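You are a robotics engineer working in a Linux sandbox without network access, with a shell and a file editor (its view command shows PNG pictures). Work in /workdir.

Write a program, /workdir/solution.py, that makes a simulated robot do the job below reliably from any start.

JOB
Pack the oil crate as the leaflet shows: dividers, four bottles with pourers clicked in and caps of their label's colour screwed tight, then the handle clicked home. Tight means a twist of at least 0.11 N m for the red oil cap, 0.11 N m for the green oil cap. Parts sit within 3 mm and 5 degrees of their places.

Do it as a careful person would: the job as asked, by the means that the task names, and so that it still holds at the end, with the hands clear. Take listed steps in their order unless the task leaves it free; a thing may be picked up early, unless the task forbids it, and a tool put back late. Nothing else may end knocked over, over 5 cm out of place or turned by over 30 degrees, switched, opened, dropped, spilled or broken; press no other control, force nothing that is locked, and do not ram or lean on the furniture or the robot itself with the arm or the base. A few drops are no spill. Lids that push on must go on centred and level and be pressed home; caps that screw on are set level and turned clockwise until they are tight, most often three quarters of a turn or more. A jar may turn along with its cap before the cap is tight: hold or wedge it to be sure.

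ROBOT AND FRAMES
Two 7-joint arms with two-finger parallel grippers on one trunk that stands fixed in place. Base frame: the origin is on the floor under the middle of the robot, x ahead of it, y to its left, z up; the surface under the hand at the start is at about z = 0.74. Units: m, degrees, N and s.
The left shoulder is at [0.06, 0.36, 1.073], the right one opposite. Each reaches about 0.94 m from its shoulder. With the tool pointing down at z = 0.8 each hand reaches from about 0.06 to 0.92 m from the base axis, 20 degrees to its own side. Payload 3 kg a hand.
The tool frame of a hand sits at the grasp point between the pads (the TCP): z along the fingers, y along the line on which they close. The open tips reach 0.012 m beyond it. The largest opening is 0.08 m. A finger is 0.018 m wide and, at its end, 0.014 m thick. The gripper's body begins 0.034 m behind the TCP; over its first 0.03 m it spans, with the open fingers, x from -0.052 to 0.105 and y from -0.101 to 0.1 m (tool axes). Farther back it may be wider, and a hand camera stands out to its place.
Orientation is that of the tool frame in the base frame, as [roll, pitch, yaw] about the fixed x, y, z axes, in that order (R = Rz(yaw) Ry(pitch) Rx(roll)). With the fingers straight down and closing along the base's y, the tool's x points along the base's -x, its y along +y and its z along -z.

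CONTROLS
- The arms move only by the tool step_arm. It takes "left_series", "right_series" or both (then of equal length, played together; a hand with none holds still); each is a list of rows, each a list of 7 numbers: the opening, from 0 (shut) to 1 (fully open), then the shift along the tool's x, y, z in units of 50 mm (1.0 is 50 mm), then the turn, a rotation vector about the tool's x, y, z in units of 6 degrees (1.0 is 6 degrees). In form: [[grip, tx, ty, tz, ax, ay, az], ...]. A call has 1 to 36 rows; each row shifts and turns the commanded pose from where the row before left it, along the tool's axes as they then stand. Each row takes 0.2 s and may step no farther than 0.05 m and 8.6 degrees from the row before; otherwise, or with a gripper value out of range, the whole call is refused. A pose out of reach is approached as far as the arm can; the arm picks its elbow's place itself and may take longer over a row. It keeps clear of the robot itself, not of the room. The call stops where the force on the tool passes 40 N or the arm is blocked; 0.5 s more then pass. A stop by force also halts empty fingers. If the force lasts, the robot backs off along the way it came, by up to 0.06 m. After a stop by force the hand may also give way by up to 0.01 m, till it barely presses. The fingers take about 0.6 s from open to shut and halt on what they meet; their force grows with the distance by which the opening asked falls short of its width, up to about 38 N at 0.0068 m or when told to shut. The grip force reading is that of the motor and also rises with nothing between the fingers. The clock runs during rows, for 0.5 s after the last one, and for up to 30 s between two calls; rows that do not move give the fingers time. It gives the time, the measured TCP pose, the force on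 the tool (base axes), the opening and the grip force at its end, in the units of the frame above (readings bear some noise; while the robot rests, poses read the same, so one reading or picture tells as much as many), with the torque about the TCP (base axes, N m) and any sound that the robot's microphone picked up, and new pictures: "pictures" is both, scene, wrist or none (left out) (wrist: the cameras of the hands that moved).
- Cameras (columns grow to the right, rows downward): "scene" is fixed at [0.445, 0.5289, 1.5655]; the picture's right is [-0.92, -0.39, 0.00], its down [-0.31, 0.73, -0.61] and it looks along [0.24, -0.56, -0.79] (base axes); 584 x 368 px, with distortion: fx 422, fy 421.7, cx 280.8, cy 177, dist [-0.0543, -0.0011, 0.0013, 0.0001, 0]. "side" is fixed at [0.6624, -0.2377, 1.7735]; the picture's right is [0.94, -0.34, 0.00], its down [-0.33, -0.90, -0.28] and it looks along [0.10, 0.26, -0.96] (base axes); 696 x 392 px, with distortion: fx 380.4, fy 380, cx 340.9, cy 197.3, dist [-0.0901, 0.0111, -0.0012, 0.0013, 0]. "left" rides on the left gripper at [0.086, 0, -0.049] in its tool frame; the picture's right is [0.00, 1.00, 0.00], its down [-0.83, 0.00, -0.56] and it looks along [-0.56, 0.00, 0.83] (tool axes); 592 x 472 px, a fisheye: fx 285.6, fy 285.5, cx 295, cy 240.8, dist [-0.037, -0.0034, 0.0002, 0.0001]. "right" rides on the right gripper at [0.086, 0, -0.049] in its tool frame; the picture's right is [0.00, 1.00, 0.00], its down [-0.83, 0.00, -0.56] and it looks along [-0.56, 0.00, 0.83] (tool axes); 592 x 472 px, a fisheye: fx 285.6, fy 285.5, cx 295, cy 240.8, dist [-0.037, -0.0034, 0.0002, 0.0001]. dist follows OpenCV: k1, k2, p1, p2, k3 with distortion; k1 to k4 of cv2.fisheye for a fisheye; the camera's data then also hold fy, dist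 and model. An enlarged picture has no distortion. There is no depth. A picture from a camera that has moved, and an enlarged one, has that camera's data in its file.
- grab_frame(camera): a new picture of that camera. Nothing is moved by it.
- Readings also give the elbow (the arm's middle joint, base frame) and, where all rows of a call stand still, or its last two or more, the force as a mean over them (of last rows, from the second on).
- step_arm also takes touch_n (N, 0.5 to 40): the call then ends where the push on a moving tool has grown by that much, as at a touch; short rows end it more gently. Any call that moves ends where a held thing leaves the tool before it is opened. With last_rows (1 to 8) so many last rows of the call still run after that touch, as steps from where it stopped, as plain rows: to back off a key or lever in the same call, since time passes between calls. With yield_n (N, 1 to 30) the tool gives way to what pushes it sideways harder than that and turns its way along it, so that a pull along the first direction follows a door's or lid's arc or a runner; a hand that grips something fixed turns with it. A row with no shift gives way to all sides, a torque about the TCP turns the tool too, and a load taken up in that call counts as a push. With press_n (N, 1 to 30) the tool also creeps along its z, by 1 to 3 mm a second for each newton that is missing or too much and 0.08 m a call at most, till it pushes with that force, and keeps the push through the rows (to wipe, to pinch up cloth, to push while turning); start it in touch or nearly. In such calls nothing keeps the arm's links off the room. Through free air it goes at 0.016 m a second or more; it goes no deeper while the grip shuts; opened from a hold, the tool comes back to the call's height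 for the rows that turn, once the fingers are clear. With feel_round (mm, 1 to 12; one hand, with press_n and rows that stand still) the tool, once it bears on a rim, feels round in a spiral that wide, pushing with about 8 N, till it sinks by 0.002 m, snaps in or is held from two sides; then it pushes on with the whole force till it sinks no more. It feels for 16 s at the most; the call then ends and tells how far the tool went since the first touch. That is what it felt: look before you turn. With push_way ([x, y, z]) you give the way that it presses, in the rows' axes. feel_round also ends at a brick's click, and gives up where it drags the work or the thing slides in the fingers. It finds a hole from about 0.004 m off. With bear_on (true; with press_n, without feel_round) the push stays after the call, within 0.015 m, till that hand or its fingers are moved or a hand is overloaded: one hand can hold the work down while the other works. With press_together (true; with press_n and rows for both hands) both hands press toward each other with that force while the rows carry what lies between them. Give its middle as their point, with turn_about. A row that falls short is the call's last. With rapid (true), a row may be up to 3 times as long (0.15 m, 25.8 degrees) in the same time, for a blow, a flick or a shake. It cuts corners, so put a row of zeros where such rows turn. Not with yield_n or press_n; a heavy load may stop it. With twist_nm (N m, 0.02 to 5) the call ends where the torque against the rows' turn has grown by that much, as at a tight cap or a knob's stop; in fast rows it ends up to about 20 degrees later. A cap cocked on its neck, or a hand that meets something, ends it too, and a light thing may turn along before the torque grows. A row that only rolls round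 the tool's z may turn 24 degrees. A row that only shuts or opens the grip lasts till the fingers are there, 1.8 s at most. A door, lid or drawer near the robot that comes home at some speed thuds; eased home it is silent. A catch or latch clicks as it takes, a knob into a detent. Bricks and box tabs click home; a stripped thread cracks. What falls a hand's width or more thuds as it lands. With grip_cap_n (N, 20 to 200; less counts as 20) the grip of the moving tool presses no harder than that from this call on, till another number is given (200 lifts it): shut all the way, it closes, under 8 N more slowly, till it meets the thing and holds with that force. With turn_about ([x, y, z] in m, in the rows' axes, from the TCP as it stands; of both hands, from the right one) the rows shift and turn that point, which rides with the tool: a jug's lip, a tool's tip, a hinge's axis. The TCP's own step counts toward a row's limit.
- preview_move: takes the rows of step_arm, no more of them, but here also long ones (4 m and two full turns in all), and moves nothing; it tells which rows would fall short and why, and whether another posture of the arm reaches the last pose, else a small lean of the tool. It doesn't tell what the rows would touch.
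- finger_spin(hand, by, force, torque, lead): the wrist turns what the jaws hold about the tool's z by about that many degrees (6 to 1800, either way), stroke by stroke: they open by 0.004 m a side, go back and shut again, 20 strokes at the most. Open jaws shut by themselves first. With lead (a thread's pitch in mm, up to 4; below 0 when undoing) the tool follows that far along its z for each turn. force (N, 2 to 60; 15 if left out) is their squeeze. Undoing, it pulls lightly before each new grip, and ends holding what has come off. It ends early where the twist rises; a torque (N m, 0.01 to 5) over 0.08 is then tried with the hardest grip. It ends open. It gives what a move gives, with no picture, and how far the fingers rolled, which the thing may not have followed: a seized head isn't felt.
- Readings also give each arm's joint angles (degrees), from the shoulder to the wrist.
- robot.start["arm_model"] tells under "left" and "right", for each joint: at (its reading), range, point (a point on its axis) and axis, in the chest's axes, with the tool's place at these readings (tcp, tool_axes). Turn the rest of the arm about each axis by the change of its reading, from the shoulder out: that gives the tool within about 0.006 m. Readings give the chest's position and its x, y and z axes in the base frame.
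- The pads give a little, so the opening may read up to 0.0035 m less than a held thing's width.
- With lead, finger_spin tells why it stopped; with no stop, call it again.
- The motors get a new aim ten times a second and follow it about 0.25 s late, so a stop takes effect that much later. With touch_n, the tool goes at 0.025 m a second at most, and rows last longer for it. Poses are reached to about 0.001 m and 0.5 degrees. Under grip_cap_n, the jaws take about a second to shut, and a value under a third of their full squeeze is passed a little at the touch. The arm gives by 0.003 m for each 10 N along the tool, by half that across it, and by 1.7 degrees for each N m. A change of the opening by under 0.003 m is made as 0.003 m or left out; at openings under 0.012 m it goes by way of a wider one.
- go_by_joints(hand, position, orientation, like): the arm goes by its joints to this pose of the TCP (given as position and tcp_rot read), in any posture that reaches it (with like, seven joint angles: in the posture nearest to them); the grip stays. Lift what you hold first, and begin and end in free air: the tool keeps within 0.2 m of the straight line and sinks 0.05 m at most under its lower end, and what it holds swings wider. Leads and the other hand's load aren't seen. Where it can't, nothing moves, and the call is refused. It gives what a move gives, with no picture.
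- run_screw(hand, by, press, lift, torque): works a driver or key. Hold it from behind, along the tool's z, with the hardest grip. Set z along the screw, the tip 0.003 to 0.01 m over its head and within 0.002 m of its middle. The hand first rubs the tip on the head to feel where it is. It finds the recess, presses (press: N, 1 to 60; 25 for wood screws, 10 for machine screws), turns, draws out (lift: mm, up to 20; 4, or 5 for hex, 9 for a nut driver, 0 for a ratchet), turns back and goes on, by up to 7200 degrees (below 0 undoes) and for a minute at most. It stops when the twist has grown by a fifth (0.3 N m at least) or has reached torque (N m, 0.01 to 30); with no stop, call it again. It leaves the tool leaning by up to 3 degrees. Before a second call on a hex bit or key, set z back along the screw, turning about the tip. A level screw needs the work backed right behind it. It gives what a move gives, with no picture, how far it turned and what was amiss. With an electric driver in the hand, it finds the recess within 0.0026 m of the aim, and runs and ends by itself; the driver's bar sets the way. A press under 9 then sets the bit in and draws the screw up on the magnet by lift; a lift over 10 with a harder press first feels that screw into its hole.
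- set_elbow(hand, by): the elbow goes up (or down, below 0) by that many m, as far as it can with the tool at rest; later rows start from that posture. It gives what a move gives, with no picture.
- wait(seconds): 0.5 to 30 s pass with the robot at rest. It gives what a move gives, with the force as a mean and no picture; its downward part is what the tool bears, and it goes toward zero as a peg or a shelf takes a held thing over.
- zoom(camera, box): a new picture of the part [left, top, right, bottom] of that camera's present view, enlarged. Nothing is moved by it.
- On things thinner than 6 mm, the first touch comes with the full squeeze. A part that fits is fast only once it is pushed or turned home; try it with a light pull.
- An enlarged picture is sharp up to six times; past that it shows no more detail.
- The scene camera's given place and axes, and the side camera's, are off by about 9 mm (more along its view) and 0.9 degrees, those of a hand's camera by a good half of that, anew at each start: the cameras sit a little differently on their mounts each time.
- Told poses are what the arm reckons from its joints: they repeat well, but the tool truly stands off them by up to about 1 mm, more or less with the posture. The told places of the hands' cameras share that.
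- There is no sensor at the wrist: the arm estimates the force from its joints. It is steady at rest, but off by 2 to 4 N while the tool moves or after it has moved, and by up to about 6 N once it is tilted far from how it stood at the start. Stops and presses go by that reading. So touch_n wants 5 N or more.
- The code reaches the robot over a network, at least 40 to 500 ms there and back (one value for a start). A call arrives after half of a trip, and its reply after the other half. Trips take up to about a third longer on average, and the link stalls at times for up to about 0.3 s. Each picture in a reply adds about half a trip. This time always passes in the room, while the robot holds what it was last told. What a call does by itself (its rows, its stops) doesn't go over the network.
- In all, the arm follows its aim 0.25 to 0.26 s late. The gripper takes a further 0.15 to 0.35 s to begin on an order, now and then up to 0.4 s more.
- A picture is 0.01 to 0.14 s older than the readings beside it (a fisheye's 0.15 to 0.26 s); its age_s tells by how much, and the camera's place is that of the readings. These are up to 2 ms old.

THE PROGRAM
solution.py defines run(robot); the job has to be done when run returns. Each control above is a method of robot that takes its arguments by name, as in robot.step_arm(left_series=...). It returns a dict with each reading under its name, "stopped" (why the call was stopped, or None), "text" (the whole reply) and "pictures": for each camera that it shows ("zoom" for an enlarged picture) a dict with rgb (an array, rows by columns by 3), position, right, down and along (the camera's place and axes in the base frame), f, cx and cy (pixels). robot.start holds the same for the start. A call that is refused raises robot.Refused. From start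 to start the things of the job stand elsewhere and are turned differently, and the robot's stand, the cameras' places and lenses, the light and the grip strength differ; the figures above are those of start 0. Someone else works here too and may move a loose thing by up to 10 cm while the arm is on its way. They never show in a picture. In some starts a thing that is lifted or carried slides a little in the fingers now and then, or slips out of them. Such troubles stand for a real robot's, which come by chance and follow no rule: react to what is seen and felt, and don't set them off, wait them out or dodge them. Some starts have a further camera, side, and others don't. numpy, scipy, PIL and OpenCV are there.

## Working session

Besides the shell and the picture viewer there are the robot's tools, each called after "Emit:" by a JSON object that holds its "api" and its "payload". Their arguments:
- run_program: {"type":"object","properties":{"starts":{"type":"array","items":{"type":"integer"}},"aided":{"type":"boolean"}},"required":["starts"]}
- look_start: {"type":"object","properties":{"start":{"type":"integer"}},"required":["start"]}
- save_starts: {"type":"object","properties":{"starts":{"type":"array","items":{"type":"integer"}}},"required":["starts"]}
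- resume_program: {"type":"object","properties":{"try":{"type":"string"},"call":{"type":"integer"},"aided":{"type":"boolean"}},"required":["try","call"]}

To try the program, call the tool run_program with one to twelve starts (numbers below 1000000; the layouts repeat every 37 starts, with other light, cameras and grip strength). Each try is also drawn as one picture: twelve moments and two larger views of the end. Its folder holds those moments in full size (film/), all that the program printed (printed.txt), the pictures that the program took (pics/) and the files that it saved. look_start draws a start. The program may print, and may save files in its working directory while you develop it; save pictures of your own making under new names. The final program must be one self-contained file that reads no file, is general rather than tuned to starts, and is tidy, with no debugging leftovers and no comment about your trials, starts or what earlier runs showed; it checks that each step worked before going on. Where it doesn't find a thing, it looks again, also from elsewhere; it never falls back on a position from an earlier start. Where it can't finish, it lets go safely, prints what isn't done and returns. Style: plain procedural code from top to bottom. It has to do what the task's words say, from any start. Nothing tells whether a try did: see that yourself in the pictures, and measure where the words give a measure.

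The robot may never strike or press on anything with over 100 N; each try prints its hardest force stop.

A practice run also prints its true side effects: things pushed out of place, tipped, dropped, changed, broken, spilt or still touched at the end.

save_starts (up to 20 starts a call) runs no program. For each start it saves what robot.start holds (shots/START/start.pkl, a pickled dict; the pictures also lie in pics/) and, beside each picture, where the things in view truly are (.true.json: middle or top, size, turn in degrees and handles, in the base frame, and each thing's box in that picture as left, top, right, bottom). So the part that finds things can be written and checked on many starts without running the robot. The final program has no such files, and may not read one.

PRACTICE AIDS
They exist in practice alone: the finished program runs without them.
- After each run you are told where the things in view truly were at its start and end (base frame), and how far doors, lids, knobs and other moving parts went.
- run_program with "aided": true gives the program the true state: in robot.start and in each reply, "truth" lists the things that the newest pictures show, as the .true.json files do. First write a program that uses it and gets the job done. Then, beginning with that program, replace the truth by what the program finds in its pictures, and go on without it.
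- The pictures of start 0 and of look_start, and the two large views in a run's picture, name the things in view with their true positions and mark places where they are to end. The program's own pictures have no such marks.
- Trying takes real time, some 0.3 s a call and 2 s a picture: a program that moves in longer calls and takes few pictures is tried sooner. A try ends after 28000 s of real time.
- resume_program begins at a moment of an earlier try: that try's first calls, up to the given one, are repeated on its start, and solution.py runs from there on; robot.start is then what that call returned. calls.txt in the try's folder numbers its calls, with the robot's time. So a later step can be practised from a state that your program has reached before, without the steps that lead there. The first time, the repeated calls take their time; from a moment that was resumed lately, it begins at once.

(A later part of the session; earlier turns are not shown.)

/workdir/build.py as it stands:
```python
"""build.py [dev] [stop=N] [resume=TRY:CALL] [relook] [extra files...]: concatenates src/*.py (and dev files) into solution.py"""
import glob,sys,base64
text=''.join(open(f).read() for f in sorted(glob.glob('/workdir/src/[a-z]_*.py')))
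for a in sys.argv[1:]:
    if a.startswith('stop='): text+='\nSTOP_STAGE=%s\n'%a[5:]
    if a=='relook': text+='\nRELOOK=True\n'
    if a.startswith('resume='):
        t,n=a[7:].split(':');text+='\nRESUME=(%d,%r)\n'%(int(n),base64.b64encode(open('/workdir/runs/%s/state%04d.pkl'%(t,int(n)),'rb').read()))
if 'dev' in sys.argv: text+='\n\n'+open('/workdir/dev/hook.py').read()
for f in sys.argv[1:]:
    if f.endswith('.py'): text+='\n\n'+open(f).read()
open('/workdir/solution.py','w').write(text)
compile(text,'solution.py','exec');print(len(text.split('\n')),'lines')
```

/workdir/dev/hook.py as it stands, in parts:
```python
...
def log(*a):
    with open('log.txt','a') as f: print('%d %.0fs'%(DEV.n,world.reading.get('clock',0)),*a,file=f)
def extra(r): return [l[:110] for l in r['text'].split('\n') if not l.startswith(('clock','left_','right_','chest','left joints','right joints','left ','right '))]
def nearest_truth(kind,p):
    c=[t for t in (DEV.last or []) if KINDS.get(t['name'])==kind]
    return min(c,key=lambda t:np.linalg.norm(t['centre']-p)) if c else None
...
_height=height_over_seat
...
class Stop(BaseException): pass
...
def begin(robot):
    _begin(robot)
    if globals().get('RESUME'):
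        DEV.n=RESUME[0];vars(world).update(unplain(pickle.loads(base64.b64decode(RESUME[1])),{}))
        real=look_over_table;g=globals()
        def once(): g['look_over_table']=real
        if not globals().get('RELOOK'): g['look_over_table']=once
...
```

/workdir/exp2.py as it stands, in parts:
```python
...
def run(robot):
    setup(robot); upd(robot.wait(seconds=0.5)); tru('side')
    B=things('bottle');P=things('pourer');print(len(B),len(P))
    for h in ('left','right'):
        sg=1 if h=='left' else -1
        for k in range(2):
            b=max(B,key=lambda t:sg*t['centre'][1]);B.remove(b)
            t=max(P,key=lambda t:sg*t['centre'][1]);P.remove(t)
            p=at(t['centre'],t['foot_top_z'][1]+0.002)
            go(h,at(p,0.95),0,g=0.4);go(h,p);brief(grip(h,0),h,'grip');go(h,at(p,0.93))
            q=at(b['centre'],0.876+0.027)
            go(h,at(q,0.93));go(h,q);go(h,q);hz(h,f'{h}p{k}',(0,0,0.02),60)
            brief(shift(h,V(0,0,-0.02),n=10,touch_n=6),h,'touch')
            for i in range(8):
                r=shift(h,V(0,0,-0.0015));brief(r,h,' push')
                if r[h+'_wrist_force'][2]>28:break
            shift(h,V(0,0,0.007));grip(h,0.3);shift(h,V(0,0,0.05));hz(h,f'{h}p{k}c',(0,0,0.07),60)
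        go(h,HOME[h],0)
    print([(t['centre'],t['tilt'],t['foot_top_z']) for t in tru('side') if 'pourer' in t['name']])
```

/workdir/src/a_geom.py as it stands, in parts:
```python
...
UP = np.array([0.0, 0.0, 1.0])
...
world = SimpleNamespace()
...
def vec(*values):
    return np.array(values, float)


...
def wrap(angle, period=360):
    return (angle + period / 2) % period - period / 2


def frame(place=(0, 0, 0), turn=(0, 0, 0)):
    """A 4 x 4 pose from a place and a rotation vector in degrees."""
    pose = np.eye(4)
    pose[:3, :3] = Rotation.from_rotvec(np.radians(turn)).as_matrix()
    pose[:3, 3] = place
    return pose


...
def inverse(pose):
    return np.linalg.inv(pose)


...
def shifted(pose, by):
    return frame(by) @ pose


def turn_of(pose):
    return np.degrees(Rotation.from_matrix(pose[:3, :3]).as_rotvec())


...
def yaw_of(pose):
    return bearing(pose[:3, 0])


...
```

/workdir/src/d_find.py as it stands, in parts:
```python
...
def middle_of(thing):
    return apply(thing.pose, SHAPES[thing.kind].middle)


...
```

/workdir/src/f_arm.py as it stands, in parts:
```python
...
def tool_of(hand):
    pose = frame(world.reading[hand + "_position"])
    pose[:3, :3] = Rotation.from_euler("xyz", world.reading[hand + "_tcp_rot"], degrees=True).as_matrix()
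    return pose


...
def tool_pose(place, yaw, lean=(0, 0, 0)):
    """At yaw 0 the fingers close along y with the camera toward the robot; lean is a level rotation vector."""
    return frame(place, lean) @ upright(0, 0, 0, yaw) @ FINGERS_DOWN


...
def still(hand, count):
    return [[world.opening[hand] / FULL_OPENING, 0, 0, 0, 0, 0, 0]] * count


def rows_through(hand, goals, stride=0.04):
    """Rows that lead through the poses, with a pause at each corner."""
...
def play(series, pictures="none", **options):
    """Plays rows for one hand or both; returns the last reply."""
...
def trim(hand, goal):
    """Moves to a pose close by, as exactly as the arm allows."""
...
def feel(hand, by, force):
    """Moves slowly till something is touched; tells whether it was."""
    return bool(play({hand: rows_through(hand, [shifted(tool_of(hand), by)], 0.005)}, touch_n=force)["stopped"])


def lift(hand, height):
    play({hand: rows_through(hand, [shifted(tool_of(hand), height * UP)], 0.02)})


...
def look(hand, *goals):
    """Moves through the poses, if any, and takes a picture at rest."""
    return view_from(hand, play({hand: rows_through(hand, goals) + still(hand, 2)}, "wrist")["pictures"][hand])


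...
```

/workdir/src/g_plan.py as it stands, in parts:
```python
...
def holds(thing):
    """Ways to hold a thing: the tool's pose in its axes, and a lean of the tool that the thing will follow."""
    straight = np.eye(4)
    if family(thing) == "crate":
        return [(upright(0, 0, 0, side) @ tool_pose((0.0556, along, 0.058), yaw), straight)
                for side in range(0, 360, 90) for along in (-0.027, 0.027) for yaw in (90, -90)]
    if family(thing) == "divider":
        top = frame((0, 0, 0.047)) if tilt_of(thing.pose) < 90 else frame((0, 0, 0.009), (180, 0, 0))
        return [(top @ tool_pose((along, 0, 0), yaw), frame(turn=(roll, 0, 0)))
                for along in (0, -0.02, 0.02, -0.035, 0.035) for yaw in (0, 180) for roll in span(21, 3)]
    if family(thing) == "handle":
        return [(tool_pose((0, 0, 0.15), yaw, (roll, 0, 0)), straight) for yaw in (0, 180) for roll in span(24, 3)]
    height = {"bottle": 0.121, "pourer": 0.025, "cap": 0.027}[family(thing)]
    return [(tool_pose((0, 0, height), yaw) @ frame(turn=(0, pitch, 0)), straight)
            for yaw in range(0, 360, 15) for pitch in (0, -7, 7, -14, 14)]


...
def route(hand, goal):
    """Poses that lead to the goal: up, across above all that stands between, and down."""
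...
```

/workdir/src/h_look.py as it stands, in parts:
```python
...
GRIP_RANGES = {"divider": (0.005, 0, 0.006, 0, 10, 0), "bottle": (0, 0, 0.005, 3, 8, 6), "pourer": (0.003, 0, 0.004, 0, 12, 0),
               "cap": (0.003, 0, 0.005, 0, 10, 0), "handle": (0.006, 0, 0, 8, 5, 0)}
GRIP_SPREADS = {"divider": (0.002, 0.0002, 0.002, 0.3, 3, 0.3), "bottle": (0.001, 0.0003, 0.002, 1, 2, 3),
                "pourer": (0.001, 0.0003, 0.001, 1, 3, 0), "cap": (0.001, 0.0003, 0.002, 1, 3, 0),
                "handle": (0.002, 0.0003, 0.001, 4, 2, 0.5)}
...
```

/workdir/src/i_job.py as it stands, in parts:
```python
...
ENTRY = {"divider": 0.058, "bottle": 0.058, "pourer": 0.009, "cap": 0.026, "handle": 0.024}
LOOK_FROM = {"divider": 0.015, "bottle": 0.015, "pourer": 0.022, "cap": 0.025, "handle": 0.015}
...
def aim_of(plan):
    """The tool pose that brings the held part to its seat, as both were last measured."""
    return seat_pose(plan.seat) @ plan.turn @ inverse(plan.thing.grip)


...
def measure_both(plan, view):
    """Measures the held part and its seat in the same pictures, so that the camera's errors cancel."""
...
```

```bash
cd /workdir && grep -v "zoom" runs/017_start20/log.txt | cut -c1-200 | grep -v "over seat" | sed -n 1,60p | tail -42; grep -h "  grip " runs/017_*/log.txt | cut -c1-150
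```

```text
7 18s STATE stage 0 cpu 42
7 18s TAKE left divider [0.745, 0.319, 0.792] yaw -90 lean 0 -> seat [0.601, 0.066, 0.795] yaw -73 lean 0 cost 1.8
9 58s   locate divider True q 0.86 n 97 moved [ 0.1 -0.7  0. ] err [ 0.4 -1.5  0. ] yaw 0.1 tilt 0.0/0
13 63s     l  {'touch_n': 8} [0.7457, 0.3186, 0.7921] [179.9, 0.4, 90.0] F [0.0, 1.1, 1.1] w 0.0208 []
15 66s   width 0.0045
17 70s   grip divider True q 0.79 n 164 change [ 0.1  0.  -1. ] [-0.   1.1 -0.1] err [ 0.4 -0.4  0.8] yaw 0.2 tilt 1.0/0
17 70s   locate crate True q 0.84 n 319 moved [0.5 0.9 0.6] err [0.7 0.2 0.6] yaw -0.4 tilt 0.0/0
19 72s   grip divider True q 0.79 n 160 change [ 1.3  0.  -1.2] [ 0. -1.  0.] err [0.  0.2 1.9] yaw -0.3 tilt 1.0/1
19 72s   locate crate True q 0.85 n 313 moved [-0.2 -0.1  0.1] err [0.6 0.1 0.7] yaw -0.4 tilt 0.0/0
23 76s     l  {'touch_n': 6} [0.6023, 0.066, 0.8515] [179.8, 0.4, 106.1] F [0.9, 0.4, 0.9] w 0.0045 ['stopped in row 3 (left hand): TOUCH']
28 81s     l  {'touch_n': 6} [0.6026, 0.0655, 0.8517] [179.8, 0.4, 106.1] F [0.4, 0.9, 1.8] w 0.0045 ['stopped in row 3 (left hand): TOUCH']
33 86s     l  {'touch_n': 6} [0.6014, 0.0656, 0.8513] [179.9, -0.4, 106.1] F [0.9, 0.8, -0.2] w 0.0045 ['stopped in row 3 (left hand): TOUCH']
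38 90s     l  {'touch_n': 6} [0.6025, 0.0656, 0.8527] [-180.0, -0.2, 106.4] F [-0.1, 1.6, 0.6] w 0.0045 ['stopped in row 2 (left hand): TOUCH']
41 92s   grip divider True q 0.78 n 156 change [ 0.   0.  -0.1] [ 0.  -0.2 -0. ] err [-0.1  0.5  2.1] yaw -0.5 tilt 0.5/0
41 92s   locate crate True q 0.84 n 313 moved [-0.  -0.2 -0.3] err [ 0.5 -0.1  0.4] yaw -0.5 tilt 0.0/0
45 96s     l  {'touch_n': 6} [0.6037, 0.0636, 0.8509] [179.8, 0.5, 106.5] F [1.5, 0.5, 0.7] w 0.0045 ['stopped in row 3 (left hand): TOUCH']
50 102s     l  {'touch_n': 6} [0.6011, 0.0661, 0.8348] [179.8, -0.1, 106.5] F [0.5, 0.8, 1.3] w 0.0045 ['stopped in row 7 (left hand): TOUCH']
55 108s     l  {'touch_n': 6} [0.6036, 0.0652, 0.8256] [179.8, 0.0, 106.2] F [0.8, 0.8, 0.6] w 0.0045 ['stopped in row 8 (left hand): TOUCH']
60 114s     l  {'touch_n': 6} [0.6018, 0.064, 0.8249] [-179.8, -0.1, 106.6] F [0.8, 1.0, 0.6] w 0.0045 ['stopped in row 8 (left hand): TOUCH']
65 120s     l  {'touch_n': 6} [0.6027, 0.0667, 0.8234] [-180.0, 0.4, 106.5] F [0.1, 1.1, 2.7] w 0.0045 ['stopped in row 9 (left hand): TOUCH']
68 122s   grip divider True q 0.64 n 130 change [-1.8 -0.  -2.1] [  0.  -10.3  -0. ] err [-0.  -0.  -2.7] yaw -0.4 tilt 10.0/18
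68 122s   locate crate True q 0.85 n 314 moved [ 0.4 -0.6  0. ] err [-0.1 -0.7  0.5] yaw 0.1 tilt 0.0/0
72 128s     l  {'touch_n': 6} [0.6029, 0.065, 0.8293] [179.8, -10.2, 107.0] F [1.7, 1.5, -0.5] w 0.0045 ['stopped in row 7 (left hand): TOUCH']
77 133s     l  {'touch_n': 6} [0.6002, 0.066, 0.8279] [179.7, -10.7, 107.0] F [0.3, 1.5, 0.9] w 0.0045 ['stopped in row 7 (left hand): TOUCH']
82 139s     l  {'touch_n': 6} [0.6027, 0.0671, 0.826] [179.7, -10.7, 107.0] F [-0.7, -0.4, 0.6] w 0.0045 ['stopped in row 7 (left hand): TOUCH']
85 143s     l  {'touch_n': 6} [0.6013, 0.0637, 0.8203] [179.9, -9.7, 106.9] F [1.7, -0.1, 4.0] w 0.0045 ['stopped in row 9 (left hand): TOUCH']
90 149s     l  {'touch_n': 6} [0.6012, 0.0677, 0.8186] [-179.9, -10.0, 107.0] F [0.2, 1.1, 1.8] w 0.0045 ['stopped in row 9 (left hand): TOUCH']
91 150s TROUBLE the divider won't go in
92 153s     l  {'touch_n': 6} [0.6004, 0.0673, 0.8184] [179.8, -9.8, 107.1] F [0.9, 0.4, 1.1] w 0.0045 ['stopped in row 9 (left hand): TOUCH']
101 177s   locate divider False q 0.39 n 525 moved [0. 0. 0.] err [-1.   5.1 -7.3] yaw 0.2 tilt 0.6/27
101 177s STOCK missing ['divider'] []
106 213s STOCK missing [] []
106 213s STATE stage 0 cpu 74
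106 213s TROUBLE no way is found to pack a divider
113 248s   locate divider True q 0.90 n 94 moved [-1.5 -0.2 -0.5] err [-0.  -0.2 -0.5] yaw -0.1 tilt 180.0/180
113 248s STOCK missing [] []
113 248s STATE stage 0 cpu 82
113 248s TROUBLE no way is found to pack a divider
120 278s STOCK missing [] []
120 278s STATE stage 0 cpu 91
120 278s TROUBLE no way is found to pack a divider
127 299s VERDICT 16 ['divider OUT', 'divider OUT', 'red bottle OUT', 'red bottle OUT', 'green bottle OUT', 'green bottle OUT', 'pourer OUT', 'red cap OUT', 'pourer OUT', 'red cap OUT', 'pourer OUT', '
27 93s   grip green bottle True q 0.77 n 129 change [-0.9 -0.2  0.4] [ 0.2  0.7 -0.5] err [-1.6 -0.9 -0.1] yaw -0.5 tilt 0.9/0
41 116s   grip divider True q 0.53 n 222 change [-1.7  0.2  2.4] [ 0.1  0.8 -0.1] err [-1.7 -0.4 -1.2] yaw -0.0 tilt 1.0/0
43 119s   grip divider True q 0.53 n 222 change [-0.   0.1  0. ] [ 0.   0.  -0.1] err [-2.1 -0.4 -1.3] yaw -0.5 tilt 0.1/1
64 154s   grip divider True q 0.64 n 282 change [ 0.1  0.2 -0.2] [ 0.3 -0.6 -0.1] err [ 0.1 -0.9 -0.9] yaw 0.1 tilt 179.2/179
80 182s   grip green bottle True q 0.71 n 258 change [-1.3 -0.2  0.5] [-0.3 -0.1 -0.6] err [-1.2 -0.1 -0.3] yaw 0.1 tilt 0.3/1
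96 212s   grip red bottle True q 0.65 n 266 change [ 0.  -0.1 -0.1] [-0.5 -0.1 -0.4] err [-0.5  0.4 -0.2] yaw -0.2 tilt 0.6/1
113 247s   grip red bottle True q 0.58 n 274 change [-0.8 -0.1 -1. ] [-0.1  0.5 -0.7] err [ 0.3 -0.4  0.4] yaw -0.7 tilt 0.3/1
129 277s   grip green bottle True q 0.62 n 274 change [-0.6 -0.4  0.7] [-0.   1.  -0.7] err [ 0.4 -0.4  0.4] yaw -0.3 tilt 1.1/0
17 70s   grip divider True q 0.79 n 164 change [ 0.1  0.  -1. ] [-0.   1.1 -0.1] err [ 0.4 -0.4  0.8] yaw 0.2 tilt 1.0/0
19 72s   grip divider True q 0.79 n 160 change [ 1.3  0.  -1.2] [ 0. -1.  0.] err [0.  0.2 1.9] yaw -0.3 tilt 1.0/1
41 92s   grip divider True q 0.78 n 156 change [ 0.   0.  -0.1] [ 0.  -0.2 -0. ] err [-0.1  0.5  2.1] yaw -0.5 tilt 0.5/0
68 122s   grip divider True q 0.64 n 130 change [-1.8 -0.  -2.1] [  0.  -10.3  -0. ] err [-0.  -0.  -2.7] yaw -0.4 tilt 10.0/18
29 98s   grip red bottle True q 0.64 n 145 change [-0.  -0.  -0.3] [0.3 0.7 0. ] err [-0.2 -1.   0.1] yaw -1.9 tilt 1.0/1
43 120s   grip divider True q 0.63 n 216 change [-0.5  0.3 -1.1] [ 0.1 -0.6  0.2] err [-0.2 -0.7  0.6] yaw -0.0 tilt 0.7/0
14 73s   grip red bottle True q 0.67 n 135 change [-0.1 -0.  -0.8] [ 0.3 -0.2  0.1] err [-0.9  0.1 -0. ] yaw -0.7 tilt 0.3/1
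28 97s   grip divider True q 0.69 n 250 change [-1.1  0.1 -0.9] [ 0.   0.1 -0.2] err [-0.2 -0.6 -0.1] yaw 0.4 tilt 0.2/0
49 131s   grip divider True q 0.55 n 284 change [-0.4  0.  -0.1] [-0.1  0.4 -0. ] err [-1.   0.3  0.4] yaw -0.3 tilt 179.6/180
65 162s   grip green bottle True q 0.66 n 272 change [-1.8  0.  -0.4] [-0.7  0.5  0.5] err [-0.1 -0.   0. ] yaw -0.3 tilt 1.1/1
67 166s   grip green bottle True q 0.69 n 272 change [-0.8  0.2  0.7] [0.2 0.5 0.2] err [ 0.4  0.7 -0.7] yaw -0.8 tilt 0.7/1
83 196s   grip green bottle True q 0.64 n 202 change [-0.5  0.  -0.3] [ 1.1 -0.3 -1.4] err [-1.3 -0.2  0.3] yaw -0.2 tilt 1.1/1
99 227s   grip red bottle True q 0.69 n 290 change [-0.9 -0.1 -0.7] [ 0.2  0.7 -0.5] err [-1.2 -0.3 -0.3] yaw -0.4 tilt 0.8/1
115 263s   grip red bottle True q 0.66 n 266 change [-0.4  0.1  0.2] [-0.5  0.9  0.1] err [ 0.6 -0.6  0.4] yaw 0.1 tilt 0.9/0
117 266s   grip red bottle True q 0.65 n 264 change [-0.6  0.2  0.1] [ 0.1  0.4 -0.1] err [-0.2  0.3  0.8] yaw 0.6 tilt 0.5/1
```

```bash
cd /workdir && grep -E "STATE|TAKE" runs/017_start4/log.txt | cut -c1-150 | head -8; cat > dev/x2.py <<'E'
# insertion experiment
def truth_now(kind,p):
    world.robot.grab_frame(camera='left');return nearest_truth(kind,p)
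def sweep_rows(hand,n=1):
    P=[(0,0),(0,1.6),(0,-1.6),(1.2,-1.6),(1.2,1.6),(-1.2,1.6),(-1.2,-1.6),(0,0)]
    rows=[]
    for a,b in zip(P,P[1:]):
        d=np.subtract(b,a);k=int(np.ceil(np.linalg.norm(d)/0.7))
        rows+=[[0,d[0]/k/50,d[1]/k/50,0,0,0,0]]*k
    return rows
def lower_into_seat(plan):
    hand,kind=plan.hand,'divider'
    over=(ENTRY[kind]+LOOK_FROM[kind])*UP
    rng=np.random.default_rng(5)
    offs=[(1.5,0,0),(0,1.3,0),(-1.5,-1.2,.5),(1.0,1.0,-1.0)]
    measure_both(plan,look(hand,*route(hand,shifted(aim_of(plan),over))))
    for k,(mode,o) in enumerate([(m,o) for o in offs for m in 'AB']):
        a=aim_of(plan)@frame((o[0]/1e3,o[1]/1e3,0),(0,0,o[2]))
        trim(hand,shifted(a,(ENTRY[kind]+.004)*UP))
        feel(hand,-(ENTRY[kind]+.012)*UP,6);h0=_height(plan);t0=world.reading['clock'];txt=''
        if h0>.003:
            if mode=='A': r=play({hand:still(hand,3)},press_n=8,feel_round=3)
            else: r=play({hand:sweep_rows(hand)},press_n=4)
            txt=[l for l in extra(r)]
        h1=_height(plan);t1=world.reading['clock']
        if .003<h1<.054: feel(hand,-(h1+.006)*UP,6)
        h2=_height(plan);t=truth_now('divider',middle_of(plan.thing));c=truth_now('crate',middle_of(world.crate))
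        print(mode,o,'h %.1f %.1f %.1f'%(h0*1e3,h1*1e3,h2*1e3),'%.0fs'%(t1-t0),'tilt',t['tilt'],'crate moved',((c['centre']-middle_of(world.crate))*1e3).round(1),round(wrap(c['yaw']-yaw_of(world.crate.pose),180),1),str(txt)[:200])
        lift(hand,ENTRY[kind]+LOOK_FROM[kind]-h2)
        measure_both(plan,look(hand))
    raise Stop()
E
sed -i 's/for along in (0, -0.02, 0.02, -0.035, 0.035) for yaw in (0, 180) for roll in span(21, 3)\]/for along in (0,) for yaw in (0, 180) for roll in span(6, 3)]/' src/g_plan.py
```

```text
7 21s STATE stage 0 cpu 40
7 21s TAKE left red bottle [0.646, 0.31, 0.866] yaw -41 lean 0 -> table [0.616, 0.46, 0.861] yaw -45 lean 0 cost 0.0
19 81s STATE stage 0 cpu 42
19 81s TAKE left divider [0.695, 0.305, 0.792] yaw -90 lean 0 -> seat [0.622, 0.061, 0.795] yaw -56 lean 0 cost 0.9
40 115s STATE stage 1 cpu 44
40 115s TAKE left divider [0.74, 0.265, 0.792] yaw -90 lean 0 -> seat [0.617, 0.033, 0.795] yaw -146 lean 0 cost 1.0
56 144s STATE stage 2 cpu 46
56 144s TAKE left green bottle [0.587, 0.21, 0.866] yaw -57 lean 0 -> seat [0.672, 0.038, 0.869] yaw -86 lean 0 cost 0.0
```

```bash
cd /workdir && sed -i 's/for along in (0,) for yaw in (0, 180) for roll in span(6, 3)\]/for along in (0, -0.016, 0.016) for yaw in (0, 180) for roll in span(6, 3)]/' src/g_plan.py && python build.py dev resume=017_start4:19 dev/x2.py
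```

```text
1619 lines
```

Emit:
{"api": "resume_program", "payload": {"try": "017_start4", "call": 19, "aided": true}}

```text
start 4: the program ran to its end; ended at 253 s after 98 calls; force stops 0; side effects: oil divider0 is still touched; picture: runs/018_start4/film.png
truly, at the start (base frame, m): oil gift crate middle [0.633, 0.044, 0.773], turned 124.0 degrees; slotted divider middle [0.695, 0.285, 0.773], turned -90.0 degrees; slotted divider middle [0.74, 0.285, 0.773], turned -90.0 degrees; sesame oil bottle middle [0.646, 0.31, 0.809], turned 94.0 degrees; sesame oil bottle middle [0.603, -0.271, 0.809], turned -91.0 degrees; perilla oil bottle middle [0.588, 0.21, 0.809], turned -28.0 degrees; perilla oil bottle middle [0.618, -0.14, 0.809], turned 92.0 degrees; oil pourer middle [0.539, 0.432, 0.751], turned -157.0 degrees; red oil cap middle [0.516, 0.223, 0.76], turned -102.0 degrees; oil pourer middle [0.533, -0.247, 0.756], turned -91.0 degrees; red oil cap middle [0.511, -0.177, 0.76], turned -134.0 degrees; oil pourer middle [0.452, 0.236, 0.751], turned 53.0 degrees; green oil cap middle [0.505, 0.33, 0.76], turned 169.0 degrees; oil pourer middle [0.564, -0.181, 0.756], turned 153.0 degrees; green oil cap middle [0.472, -0.363, 0.755], turned -43.0 degrees; crate handle middle [0.714, -0.224, 0.825], turned -91.0 degrees
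truly, at the end (base frame, m): oil gift crate middle [0.633, 0.043, 0.773], turned 123.0 degrees; slotted divider middle [0.632, 0.048, 0.849], turned -56.0 degrees; slotted divider middle [0.74, 0.285, 0.773], turned -90.0 degrees; sesame oil bottle middle [0.617, 0.461, 0.804], turned 90.0 degrees; sesame oil bottle middle [0.603, -0.271, 0.809], turned -91.0 degrees; perilla oil bottle middle [0.588, 0.21, 0.809], turned -28.0 degrees; perilla oil bottle middle [0.618, -0.14, 0.809], turned 92.0 degrees; oil pourer middle [0.539, 0.432, 0.751], turned -157.0 degrees; red oil cap middle [0.516, 0.223, 0.76], turned -102.0 degrees; oil pourer middle [0.533, -0.247, 0.756], turned -91.0 degrees; red oil cap middle [0.511, -0.177, 0.76], turned -134.0 degrees; oil pourer middle [0.452, 0.236, 0.751], turned 53.0 degrees; green oil cap middle [0.505, 0.33, 0.76], turned 169.0 degrees; oil pourer middle [0.564, -0.181, 0.756], turned 153.0 degrees; green oil cap middle [0.472, -0.363, 0.755], turned -43.0 degrees; crate handle middle [0.714, -0.224, 0.825], turned -91.0 degrees
A (1.5, 0, 0) h 58.3 0.6 0.6 10s tilt 0 crate moved [-3.9  3.4  0.3] 0.1 ['the left tool went since the first touch: [-0.0031, 0.0023, -0.0577]', 'stopped in row 3 (left hand): it sank and bears again, or is held from two sides; the commanded pose is now th']
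B (1.5, 0, 0) h 58.5 45.3 0.5 6s tilt 0 crate moved [0.4 1.1 0.4] -0.7 []
A (0, 1.3, 0) h 57.5 0.1 0.1 6s tilt 0 crate moved [ 1.8 -0.7  0.2] -0.2 ['the left tool went since the first touch: [0.0004, -0.001, -0.0572]', 'stopped in row 3 (left hand): it sank and bears again, or is held from two sides; the commanded pose is now th']
B (0, 1.3, 0) h 57.7 18.1 0.9 6s tilt 1 crate moved [ 1.5 -0.2  0.4] -0.5 []
A (-1.5, -1.2, 0.5) h 58.4 34.9 34.4 17s tilt 19 crate moved [ 5.3 -8.8  0.2] 1.9 ['the left tool went since the first touch: [0.0002, -0.0026, -0.0224]']
B (-1.5, -1.2, 0.5) h 52.2 39.0 35.0 6s tilt 4 crate moved [-2.6  0.9  1.3] -0.8 []
A (1.0, 1.0, -1.0) h 55.9 39.9 39.7 5s tilt 14 crate moved [0.1 0.6 0.3] -0.0 ['the left tool went since the first touch: [-0.0029, 0.0037, -0.0131]', 'stopped in row 3 (left hand): it sank and bears again, or is held from two sides; the commanded pose is now th']
B (1.0, 1.0, -1.0) h 56.1 55.5 55.5 6s tilt 0 crate moved [ 0.4 -0.6  0.4] 0.2 []
VERDICT 16 15
```

```bash
cd /workdir && cat > dev/x3.py <<'E'
def truth_now(kind,p):
    r=world.robot.grab_frame(camera='left');return nearest_truth(kind,p)
def miss_of(hand,goal):
    m=inverse(goal)@tool_of(hand);return np.r_[m[:3,3]*1e3,turn_of(m)]
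def lower_into_seat(plan):
    hand,kind=plan.hand,'divider'
    over=(ENTRY[kind]+LOOK_FROM[kind])*UP
    GRIP_SPREADS['divider']=(0.002,0.0002,0.0002,0.2,0.2,0.3);GRIP_RANGES['divider']=(0.003,0,0,0,0,0)
    measure_both(plan,look(hand,*route(hand,shifted(aim_of(plan),over))))
    for k,o in enumerate([(0,0,0),(2,0,0),(0,1.5,0),(-2,0,0)]):
        a=aim_of(plan)@frame((o[0]/1e3,o[1]/1e3,0),(0,0,o[2]));log('CASE',o)
        g=shifted(a,(ENTRY[kind]+.003)*UP)
        for i in range(7):
            play({hand:rows_through(hand,[g],.02)});log(' trim',miss_of(hand,g))
        for i in range(7):
            r=play({hand:[[0,0,0,.02,0,0,0]]+still(hand,2)});T=tool_of(hand)[:3,:3].T
            log(' step',miss_of(hand,shifted(a,ENTRY[kind]*UP)),'F',T@r[hand+'_wrist_force'],'T',T@r[hand+'_torque'])
        t=truth_now('divider',middle_of(plan.thing));log('tilt',t['tilt'])
        lift(hand,LOOK_FROM[kind]+.004)
        measure_both(plan,look(hand))
    raise Stop()
E
python build.py dev resume=017_start4:19 dev/x3.py
```

```text
1609 lines
```

Emit:
{"api": "resume_program", "payload": {"try": "017_start4", "call": 19}}

```text
start 4: the program ran to its end; ended at 116 s after 24 calls; force stops 0; side effects: oil divider0 is still touched; picture: runs/019_start4/film.png
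truly, at the start (base frame, m): oil gift crate middle [0.633, 0.044, 0.773], turned 124.0 degrees; slotted divider middle [0.695, 0.285, 0.773], turned -90.0 degrees; slotted divider middle [0.74, 0.285, 0.773], turned -90.0 degrees; sesame oil bottle middle [0.646, 0.31, 0.809], turned 94.0 degrees; sesame oil bottle middle [0.603, -0.271, 0.809], turned -91.0 degrees; perilla oil bottle middle [0.588, 0.21, 0.809], turned -28.0 degrees; perilla oil bottle middle [0.618, -0.14, 0.809], turned 92.0 degrees; oil pourer middle [0.539, 0.432, 0.751], turned -157.0 degrees; red oil cap middle [0.516, 0.223, 0.76], turned -102.0 degrees; oil pourer middle [0.533, -0.247, 0.756], turned -91.0 degrees; red oil cap middle [0.511, -0.177, 0.76], turned -134.0 degrees; oil pourer middle [0.452, 0.236, 0.751], turned 53.0 degrees; green oil cap middle [0.505, 0.33, 0.76], turned 169.0 degrees; oil pourer middle [0.564, -0.181, 0.756], turned 153.0 degrees; green oil cap middle [0.472, -0.363, 0.755], turned -43.0 degrees; crate handle middle [0.714, -0.224, 0.825], turned -91.0 degrees
truly, at the end (base frame, m): oil gift crate middle [0.633, 0.044, 0.773], turned 124.0 degrees; slotted divider middle [0.633, 0.044, 0.83], turned -56.0 degrees; slotted divider middle [0.74, 0.285, 0.773], turned -90.0 degrees; sesame oil bottle middle [0.617, 0.461, 0.804], turned 90.0 degrees; sesame oil bottle middle [0.603, -0.271, 0.809], turned -91.0 degrees; perilla oil bottle middle [0.588, 0.21, 0.809], turned -28.0 degrees; perilla oil bottle middle [0.618, -0.14, 0.809], turned 92.0 degrees; oil pourer middle [0.539, 0.432, 0.751], turned -157.0 degrees; red oil cap middle [0.516, 0.223, 0.76], turned -102.0 degrees; oil pourer middle [0.533, -0.247, 0.756], turned -91.0 degrees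; red oil cap middle [0.511, -0.177, 0.76], turned -134.0 degrees; oil pourer middle [0.452, 0.236, 0.751], turned 53.0 degrees; green oil cap middle [0.505, 0.33, 0.76], turned 169.0 degrees; oil pourer middle [0.564, -0.181, 0.756], turned 153.0 degrees; green oil cap middle [0.472, -0.363, 0.755], turned -43.0 degrees; crate handle middle [0.714, -0.224, 0.825], turned -91.0 degrees
y if seat.stage == empty[0].stage])
    ~~~~~~~^^^^^^^^^^^^^^^^^^^^^^^^^^^^^^^^^^^^^^^^^^^^^^^^^^^^^^^^^^
  File "solution.py", line 1553, in work_on
    _work_on(seats)
    ~~~~~~~~^^^^^^^
  File "solution.py", line 1424, in work_on
    pack(plan)
    ~~~~^^^^^^
  File "solution.py", line 1401, in pack
    lower_into_seat(plan)
    ~~~~~~~~~~~~~~~^^^^^^
  File "solution.py", line 1605, in lower_into_seat
    t=truth_now('divider',middle_of(plan.thing));log('tilt',t['tilt'])
                                                            ~^^^^^^^^
TypeError: 'NoneType' object is not subscriptable
```

```bash
cd /workdir && cut -d' ' -f3- runs/019_start4/log.txt | grep -v "^    " | cut -c1-130
```

```text
STATE stage 0 cpu 0
TAKE left divider [0.695, 0.301, 0.792] yaw -90 lean 0 -> seat [0.624, 0.058, 0.795] yaw -56 lean 0 cost 0.9
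  locate divider True q 0.84 n 156 moved [-0.3 -0.2 -0. ] 
  width 0.0046
  grip divider True q 0.68 n 250 change [-0.8  0.1  0. ] [-0.   0.2 -0.2] 
  locate crate True q 0.85 n 317 moved [ 0.1  0.4 -0.4] 
CASE (0, 0, 0)
 trim [ 0.05 -0.03  0.45 -0.21  0.19 -0.06]
 trim [ 0.13  0.39 -0.65  0.19 -0.11 -0.06]
 trim [-0.06  0.14  0.55  0.19 -0.11 -0.06]
 trim [ 0.05 -0.03 -0.75 -0.21  0.19  0.44]
 trim [-0.   -0.31  0.45 -0.21  0.19 -0.06]
 trim [-0.06 -0.22  0.15  0.19 -0.11 -0.06]
 trim [-0.14 -0.28  0.05  0.19 -0.11 -0.06]
 step [-0.15 -0.28 -2.85  0.19 -0.11 -0.06] F [-0.8  -0.06  0.6 ] T [-0.17  0.04 -0.09]
 step [-0.26 -0.11 -1.65  0.19 -0.11 -0.06] F [-0.69 -0.23  0.8 ] T [-0.16 -0.02 -0.14]
 step [-0.37  0.05 -0.85  0.19 -0.11 -0.06] F [-1.3  -0.04  0.81] T [-0.08  0.02 -0.1 ]
 step [-0.42 -0.23  0.25  0.19 -0.11 -0.06] F [-0.58  0.33  0.5 ] T [-0.02  0.01 -0.08]
 step [-0.47 -0.14  1.26  0.19 -0.11 -0.06] F [-0.95  0.68  0.1 ] T [-0.02  0.05 -0.1 ]
 step [-0.36  0.05  2.15  0.19 -0.11 -0.06] F [-1.28  0.46 -0.29] T [-0.    0.06 -0.09]
 step [-0.3  -0.03  3.35  0.19 -0.11 -0.06] F [-1.02 -0.45 -0.09] T [-0.11  0.01 -0.1 ]
Traceback (most recent call last):
File "solution.py", line 1582, in run
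  try: _run(robot)
File "solution.py", line 1458, in run
  work_on([seat for seat in empty if seat.stage == empty[0].stage])
  ~~~~~~~^^^^^^^^^^^^^^^^^^^^^^^^^^^^^^^^^^^^^^^^^^^^^^^^^^^^^^^^^^
File "solution.py", line 1553, in work_on
  _work_on(seats)
  ~~~~~~~~^^^^^^^
File "solution.py", line 1424, in work_on
  pack(plan)
  ~~~~^^^^^^
File "solution.py", line 1401, in pack
  lower_into_seat(plan)
  ~~~~~~~~~~~~~~~^^^^^^
File "solution.py", line 1605, in lower_into_seat
  t=truth_now('divider',middle_of(plan.thing));log('tilt',t['tilt'])
object is not subscriptable
```

```bash
cd /workdir && cat > solution.py <<'E'
import numpy as np
def run(robot):
    def go(row,n,what):
        out=[]
        for i in range(n):
            r=robot.step_arm(left_series=[row],pictures='none');p=np.array(r['left_position'])*1e3;q=r['left_tcp_rot']
            out.append('%.1f,%.1f,%.1f|%.1f,%.1f,%.1f'%(*(p%10),q[0]%10,q[1],q[2]%10))
        print(what,' '.join(out))
    robot.step_arm(left_series=[[1,-.8,0,.5,0,0,1]]*5,pictures='none')
    go([1,0,0,0,0,0,0],2,'still')
    go([1,.2/50,0,0,0,0,0],14,'x')
    go([1,-.2/50,0,0,0,0,0],12,'-x')
    go([1,0,0,0,0,0,.1/6],12,'yaw')
    go([1,0,0,0,0,0,-.1/6],8,'-yaw')
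    go([1,0,0,0,0,.1/6,0],10,'pitch')
E
```

```text
(no output)
```

Emit:
{"api": "run_program", "payload": {"starts": [4]}}

```text
start 4: the program ran to its end; ended at 63 s after 59 calls; force stops 0; side effects: none; picture: runs/020_start4/film.png
truly, at the start (base frame, m): oil gift crate middle [0.633, 0.044, 0.773], turned 124.0 degrees; slotted divider middle [0.695, 0.285, 0.773], turned -90.0 degrees; slotted divider middle [0.74, 0.285, 0.773], turned -90.0 degrees; sesame oil bottle middle [0.646, 0.31, 0.809], turned 94.0 degrees; sesame oil bottle middle [0.603, -0.271, 0.809], turned -91.0 degrees; perilla oil bottle middle [0.588, 0.21, 0.809], turned -28.0 degrees; perilla oil bottle middle [0.618, -0.14, 0.809], turned 92.0 degrees; oil pourer middle [0.539, 0.432, 0.751], turned -157.0 degrees; red oil cap middle [0.516, 0.223, 0.76], turned -102.0 degrees; oil pourer middle [0.533, -0.247, 0.756], turned -91.0 degrees; red oil cap middle [0.511, -0.177, 0.76], turned -134.0 degrees; oil pourer middle [0.452, 0.236, 0.751], turned 53.0 degrees; green oil cap middle [0.505, 0.33, 0.76], turned 169.0 degrees; oil pourer middle [0.564, -0.181, 0.756], turned 153.0 degrees; green oil cap middle [0.472, -0.363, 0.755], turned -43.0 degrees; crate handle middle [0.714, -0.224, 0.825], turned -91.0 degrees
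truly, at the end (base frame, m): oil gift crate middle [0.633, 0.044, 0.773], turned 124.0 degrees; slotted divider middle [0.695, 0.285, 0.773], turned -90.0 degrees; slotted divider middle [0.74, 0.285, 0.773], turned -90.0 degrees; sesame oil bottle middle [0.646, 0.31, 0.809], turned 94.0 degrees; sesame oil bottle middle [0.603, -0.271, 0.809], turned -91.0 degrees; perilla oil bottle middle [0.588, 0.21, 0.809], turned -28.0 degrees; perilla oil bottle middle [0.618, -0.14, 0.809], turned 92.0 degrees; oil pourer middle [0.539, 0.432, 0.751], turned -157.0 degrees; red oil cap middle [0.516, 0.223, 0.76], turned -102.0 degrees; oil pourer middle [0.533, -0.247, 0.756], turned -91.0 degrees; red oil cap middle [0.511, -0.177, 0.76], turned -134.0 degrees; oil pourer middle [0.452, 0.236, 0.751], turned 53.0 degrees; green oil cap middle [0.505, 0.33, 0.76], turned 169.0 degrees; oil pourer middle [0.564, -0.181, 0.756], turned 153.0 degrees; green oil cap middle [0.472, -0.363, 0.755], turned -43.0 degrees; crate handle middle [0.714, -0.224, 0.825], turned -91.0 degrees
still 2.2,2.8,1.5|0.1,-0.2,0.0 2.2,2.8,1.5|0.1,-0.2,0.0
x 2.2,2.8,1.5|0.1,-0.2,0.0 2.2,2.8,1.5|0.1,-0.2,0.0 2.2,2.8,1.5|0.1,-0.2,0.0 2.2,2.8,1.5|0.1,-0.2,0.0 1.3,3.1,1.4|0.1,-0.2,0.0 1.3,3.1,1.4|0.1,-0.2,0.0 1.3,3.1,1.4|0.1,-0.2,0.0 1.3,3.1,1.4|0.1,-0.2,0.0 1.3,3.1,1.4|0.1,-0.2,0.0 0.4,3.7,1.2|0.1,-0.2,0.0 0.4,3.6,1.2|0.1,-0.2,0.0 0.4,3.6,1.2|0.1,-0.2,0.0 0.4,3.6,1.2|0.1,-0.2,0.0 0.4,3.6,1.2|0.1,-0.2,0.0
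-x 0.4,3.6,1.2|0.1,-0.2,0.0 0.4,3.6,1.2|0.1,-0.2,0.0 0.4,3.6,1.2|0.1,-0.2,0.0 0.4,3.6,1.2|0.1,-0.2,0.0 0.4,3.6,1.2|0.1,-0.2,0.0 0.4,3.6,1.2|0.1,-0.2,0.0 1.1,3.1,1.3|0.1,-0.2,0.0 1.1,3.1,1.4|0.1,-0.2,0.0 1.1,3.1,1.4|0.1,-0.2,0.0 1.1,3.1,1.4|0.1,-0.2,0.0 1.1,3.1,1.4|0.1,-0.2,0.0 2.1,2.8,1.4|0.1,-0.2,0.0
yaw 2.1,2.8,1.5|0.1,-0.2,0.0 2.1,2.8,1.5|0.1,-0.2,0.0 2.1,2.8,1.5|0.1,-0.2,0.0 2.1,2.9,1.5|0.1,-0.2,9.5 2.1,2.8,1.5|0.1,-0.2,9.5 2.1,2.8,1.5|0.1,-0.2,9.5 2.1,2.8,1.5|0.1,-0.2,9.5 2.1,2.8,1.5|0.1,-0.2,9.5 2.1,2.9,1.5|0.1,-0.2,9.0 2.1,2.9,1.5|0.1,-0.2,9.0 2.1,2.8,1.5|0.1,-0.2,9.0 2.1,2.8,1.5|0.1,-0.2,9.0
-yaw 2.1,2.8,1.5|0.1,-0.2,9.0 2.1,2.8,1.5|0.1,-0.2,9.0 2.1,2.8,1.5|0.1,-0.2,9.0 2.1,2.8,1.5|0.1,-0.2,9.0 2.1,2.8,1.5|0.1,-0.2,9.0 2.1,2.8,1.5|0.1,-0.2,9.5 2.1,2.9,1.5|0.1,-0.2,9.5 2.1,2.9,1.5|0.1,-0.2,9.5
pitch 2.1,2.9,1.5|0.1,-0.2,9.5 2.1,2.9,1.5|0.1,-0.2,9.5 2.1,2.9,1.5|0.1,-0.2,9.5 2.1,2.9,1.5|0.1,-0.2,9.5 2.2,2.9,1.5|0.1,-0.7,9.5 2.2,2.9,1.6|0.1,-0.7,9.5 2.2,2.9,1.5|0.1,-0.7,9.5 2.2,2.8,1.5|0.1,-0.7,9.5 2.2,2.9,1.5|0.1,-0.7,9.5 2.2,2.8,1.3|0.2,-1.2,9.5
```

```bash
cd /workdir && cat > dev/x4.py <<'E'
def miss_of(hand,goal):
    m=inverse(goal)@tool_of(hand);return np.r_[m[:3,3]*1e3,turn_of(m)]
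def run(robot):
    begin(robot);rng=np.random.default_rng(1);hand='left'
    for k in range(7):
        g=tool_pose(vec(.62,.08,.95)+rng.normal(0,.004,3),-60+rng.normal(0,3),rng.normal(0,1,3)*(1,1,0))
        out=[]
        for dz,p in ((.012,3),(.006,1.5),(0,0)):
            q=shifted(g,dz*UP)@frame(turn=(0,p,0));play({hand:rows_through(hand,[q])});out.append(miss_of(hand,q))
        feel(hand,-.006*UP,6);out.append(miss_of(hand,shifted(g,-.006*UP)))
        print(*[' '.join('%.2f'%x for x in o) for o in out[1:]],sep=' | ')
E
python build.py dev/x4.py
```

```text
1480 lines
```

Emit:
{"api": "run_program", "payload": {"starts": [4]}}

```text
start 4: the program ran to its end; ended at 33 s after 28 calls; force stops 0; side effects: none; picture: runs/021_start4/film.png
truly, at the start (base frame, m): oil gift crate middle [0.633, 0.044, 0.773], turned 124.0 degrees; slotted divider middle [0.695, 0.285, 0.773], turned -90.0 degrees; slotted divider middle [0.74, 0.285, 0.773], turned -90.0 degrees; sesame oil bottle middle [0.646, 0.31, 0.809], turned 94.0 degrees; sesame oil bottle middle [0.603, -0.271, 0.809], turned -91.0 degrees; perilla oil bottle middle [0.588, 0.21, 0.809], turned -28.0 degrees; perilla oil bottle middle [0.618, -0.14, 0.809], turned 92.0 degrees; oil pourer middle [0.539, 0.432, 0.751], turned -157.0 degrees; red oil cap middle [0.516, 0.223, 0.76], turned -102.0 degrees; oil pourer middle [0.533, -0.247, 0.756], turned -91.0 degrees; red oil cap middle [0.511, -0.177, 0.76], turned -134.0 degrees; oil pourer middle [0.452, 0.236, 0.751], turned 53.0 degrees; green oil cap middle [0.505, 0.33, 0.76], turned 169.0 degrees; oil pourer middle [0.564, -0.181, 0.756], turned 153.0 degrees; green oil cap middle [0.472, -0.363, 0.755],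 turned -43.0 degrees; crate handle middle [0.714, -0.224, 0.825], turned -91.0 degrees
truly, at the end (base frame, m): oil gift crate middle [0.633, 0.044, 0.773], turned 124.0 degrees; slotted divider middle [0.695, 0.285, 0.773], turned -90.0 degrees; slotted divider middle [0.74, 0.285, 0.773], turned -90.0 degrees; sesame oil bottle middle [0.646, 0.31, 0.809], turned 94.0 degrees; sesame oil bottle middle [0.603, -0.271, 0.809], turned -91.0 degrees; perilla oil bottle middle [0.588, 0.21, 0.809], turned -28.0 degrees; perilla oil bottle middle [0.618, -0.14, 0.809], turned 92.0 degrees; oil pourer middle [0.539, 0.432, 0.751], turned -157.0 degrees; red oil cap middle [0.516, 0.223, 0.76], turned -102.0 degrees; oil pourer middle [0.533, -0.247, 0.756], turned -91.0 degrees; red oil cap middle [0.511, -0.177, 0.76], turned -134.0 degrees; oil pourer middle [0.452, 0.236, 0.751], turned 53.0 degrees; green oil cap middle [0.505, 0.33, 0.76], turned 169.0 degrees; oil pourer middle [0.564, -0.181, 0.756], turned 153.0 degrees; green oil cap middle [0.472, -0.363, 0.755], turned -43.0 degrees; crate handle middle [0.714, -0.224, 0.825], turned -91.0 degrees
0.18 -0.11 0.13 -0.10 -0.21 -0.11 | -0.17 -0.29 -0.18 -0.00 -0.11 -0.11 | 0.28 -0.07 -0.17 0.10 -0.11 -0.11
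-0.08 0.04 -0.43 0.31 -0.01 0.11 | -0.26 -0.06 -0.52 -0.09 0.09 0.09 | 0.15 -0.18 0.17 -0.09 0.09 0.09
-0.27 -0.12 -0.34 0.14 0.51 0.12 | 0.18 0.71 -0.15 -0.25 0.11 0.22 | -0.22 0.82 0.06 -0.25 0.01 0.12
0.11 -0.49 -0.17 -0.04 0.32 -0.14 | -0.63 -0.03 -0.55 -0.13 0.12 0.27 | -0.35 0.40 0.13 -0.13 0.12 0.27
-0.35 0.32 -0.15 -0.00 0.52 0.08 | 0.10 0.09 -0.33 -0.20 -0.17 0.16 | 0.18 -0.07 0.18 -0.10 -0.17 0.16
-0.98 -0.98 -0.13 -0.19 0.03 -0.07 | 0.03 0.66 -0.18 0.01 0.03 -0.10 | 0.01 0.29 0.11 0.01 0.13 -0.10
0.07 0.61 0.41 0.26 0.13 -0.20 | -0.22 -0.26 -0.29 -0.15 0.13 -0.11 | 0.10 -0.42 0.20 -0.05 0.23 -0.11
```

```bash
cd /workdir && sed -i 's/\[(0,0,0),(2,0,0),(0,1.5,0),(-2,0,0)\]/[(2.5,0,0),(0,1.8,0),(-2.2,0,0)]/; s/for i in range(7):\n            play/XX/' dev/x3.py && python - <<'E'
s=open('/workdir/dev/x3.py').read()
s=s.replace("""        for i in range(7):
            play({hand:rows_through(hand,[g],.02)});log(' trim',miss_of(hand,g))
""","""        play({hand:rows_through(hand,[shifted(g,.003*UP)],.02)});play({hand:rows_through(hand,[g],.02)})
""").replace("for i in range(7):\n            r=play","for i in range(8):\n            r=play")
open('/workdir/dev/x3.py','w').write(s)
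E
python build.py dev resume=017_start4:19 dev/x3.py
```

```text
1608 lines
```

Emit:
{"api": "resume_program", "payload": {"try": "017_start4", "call": 19, "aided": true}}

```text
start 4: the program ran to its end; ended at 154 s after 55 calls; force stops 0; side effects: oil divider0 is still touched; picture: runs/022_start4/film.png
truly, at the start (base frame, m): oil gift crate middle [0.633, 0.044, 0.773], turned 124.0 degrees; slotted divider middle [0.695, 0.285, 0.773], turned -90.0 degrees; slotted divider middle [0.74, 0.285, 0.773], turned -90.0 degrees; sesame oil bottle middle [0.646, 0.31, 0.809], turned 94.0 degrees; sesame oil bottle middle [0.603, -0.271, 0.809], turned -91.0 degrees; perilla oil bottle middle [0.588, 0.21, 0.809], turned -28.0 degrees; perilla oil bottle middle [0.618, -0.14, 0.809], turned 92.0 degrees; oil pourer middle [0.539, 0.432, 0.751], turned -157.0 degrees; red oil cap middle [0.516, 0.223, 0.76], turned -102.0 degrees; oil pourer middle [0.533, -0.247, 0.756], turned -91.0 degrees; red oil cap middle [0.511, -0.177, 0.76], turned -134.0 degrees; oil pourer middle [0.452, 0.236, 0.751], turned 53.0 degrees; green oil cap middle [0.505, 0.33, 0.76], turned 169.0 degrees; oil pourer middle [0.564, -0.181, 0.756], turned 153.0 degrees; green oil cap middle [0.472, -0.363, 0.755], turned -43.0 degrees; crate handle middle [0.714, -0.224, 0.825], turned -91.0 degrees
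truly, at the end (base frame, m): oil gift crate middle [0.633, 0.044, 0.773], turned 124.0 degrees; slotted divider middle [0.633, 0.044, 0.848], turned -56.0 degrees; slotted divider middle [0.74, 0.285, 0.773], turned -90.0 degrees; sesame oil bottle middle [0.617, 0.461, 0.804], turned 90.0 degrees; sesame oil bottle middle [0.603, -0.271, 0.809], turned -91.0 degrees; perilla oil bottle middle [0.588, 0.21, 0.809], turned -28.0 degrees; perilla oil bottle middle [0.618, -0.14, 0.809], turned 92.0 degrees; oil pourer middle [0.539, 0.432, 0.751], turned -157.0 degrees; red oil cap middle [0.516, 0.223, 0.76], turned -102.0 degrees; oil pourer middle [0.533, -0.247, 0.756], turned -91.0 degrees; red oil cap middle [0.511, -0.177, 0.76], turned -134.0 degrees; oil pourer middle [0.452, 0.236, 0.751], turned 53.0 degrees; green oil cap middle [0.505, 0.33, 0.76], turned 169.0 degrees; oil pourer middle [0.564, -0.181, 0.756], turned 153.0 degrees; green oil cap middle [0.472, -0.363, 0.755], turned -43.0 degrees; crate handle middle [0.714, -0.224, 0.825], turned -91.0 degrees
VERDICT 16 15
```

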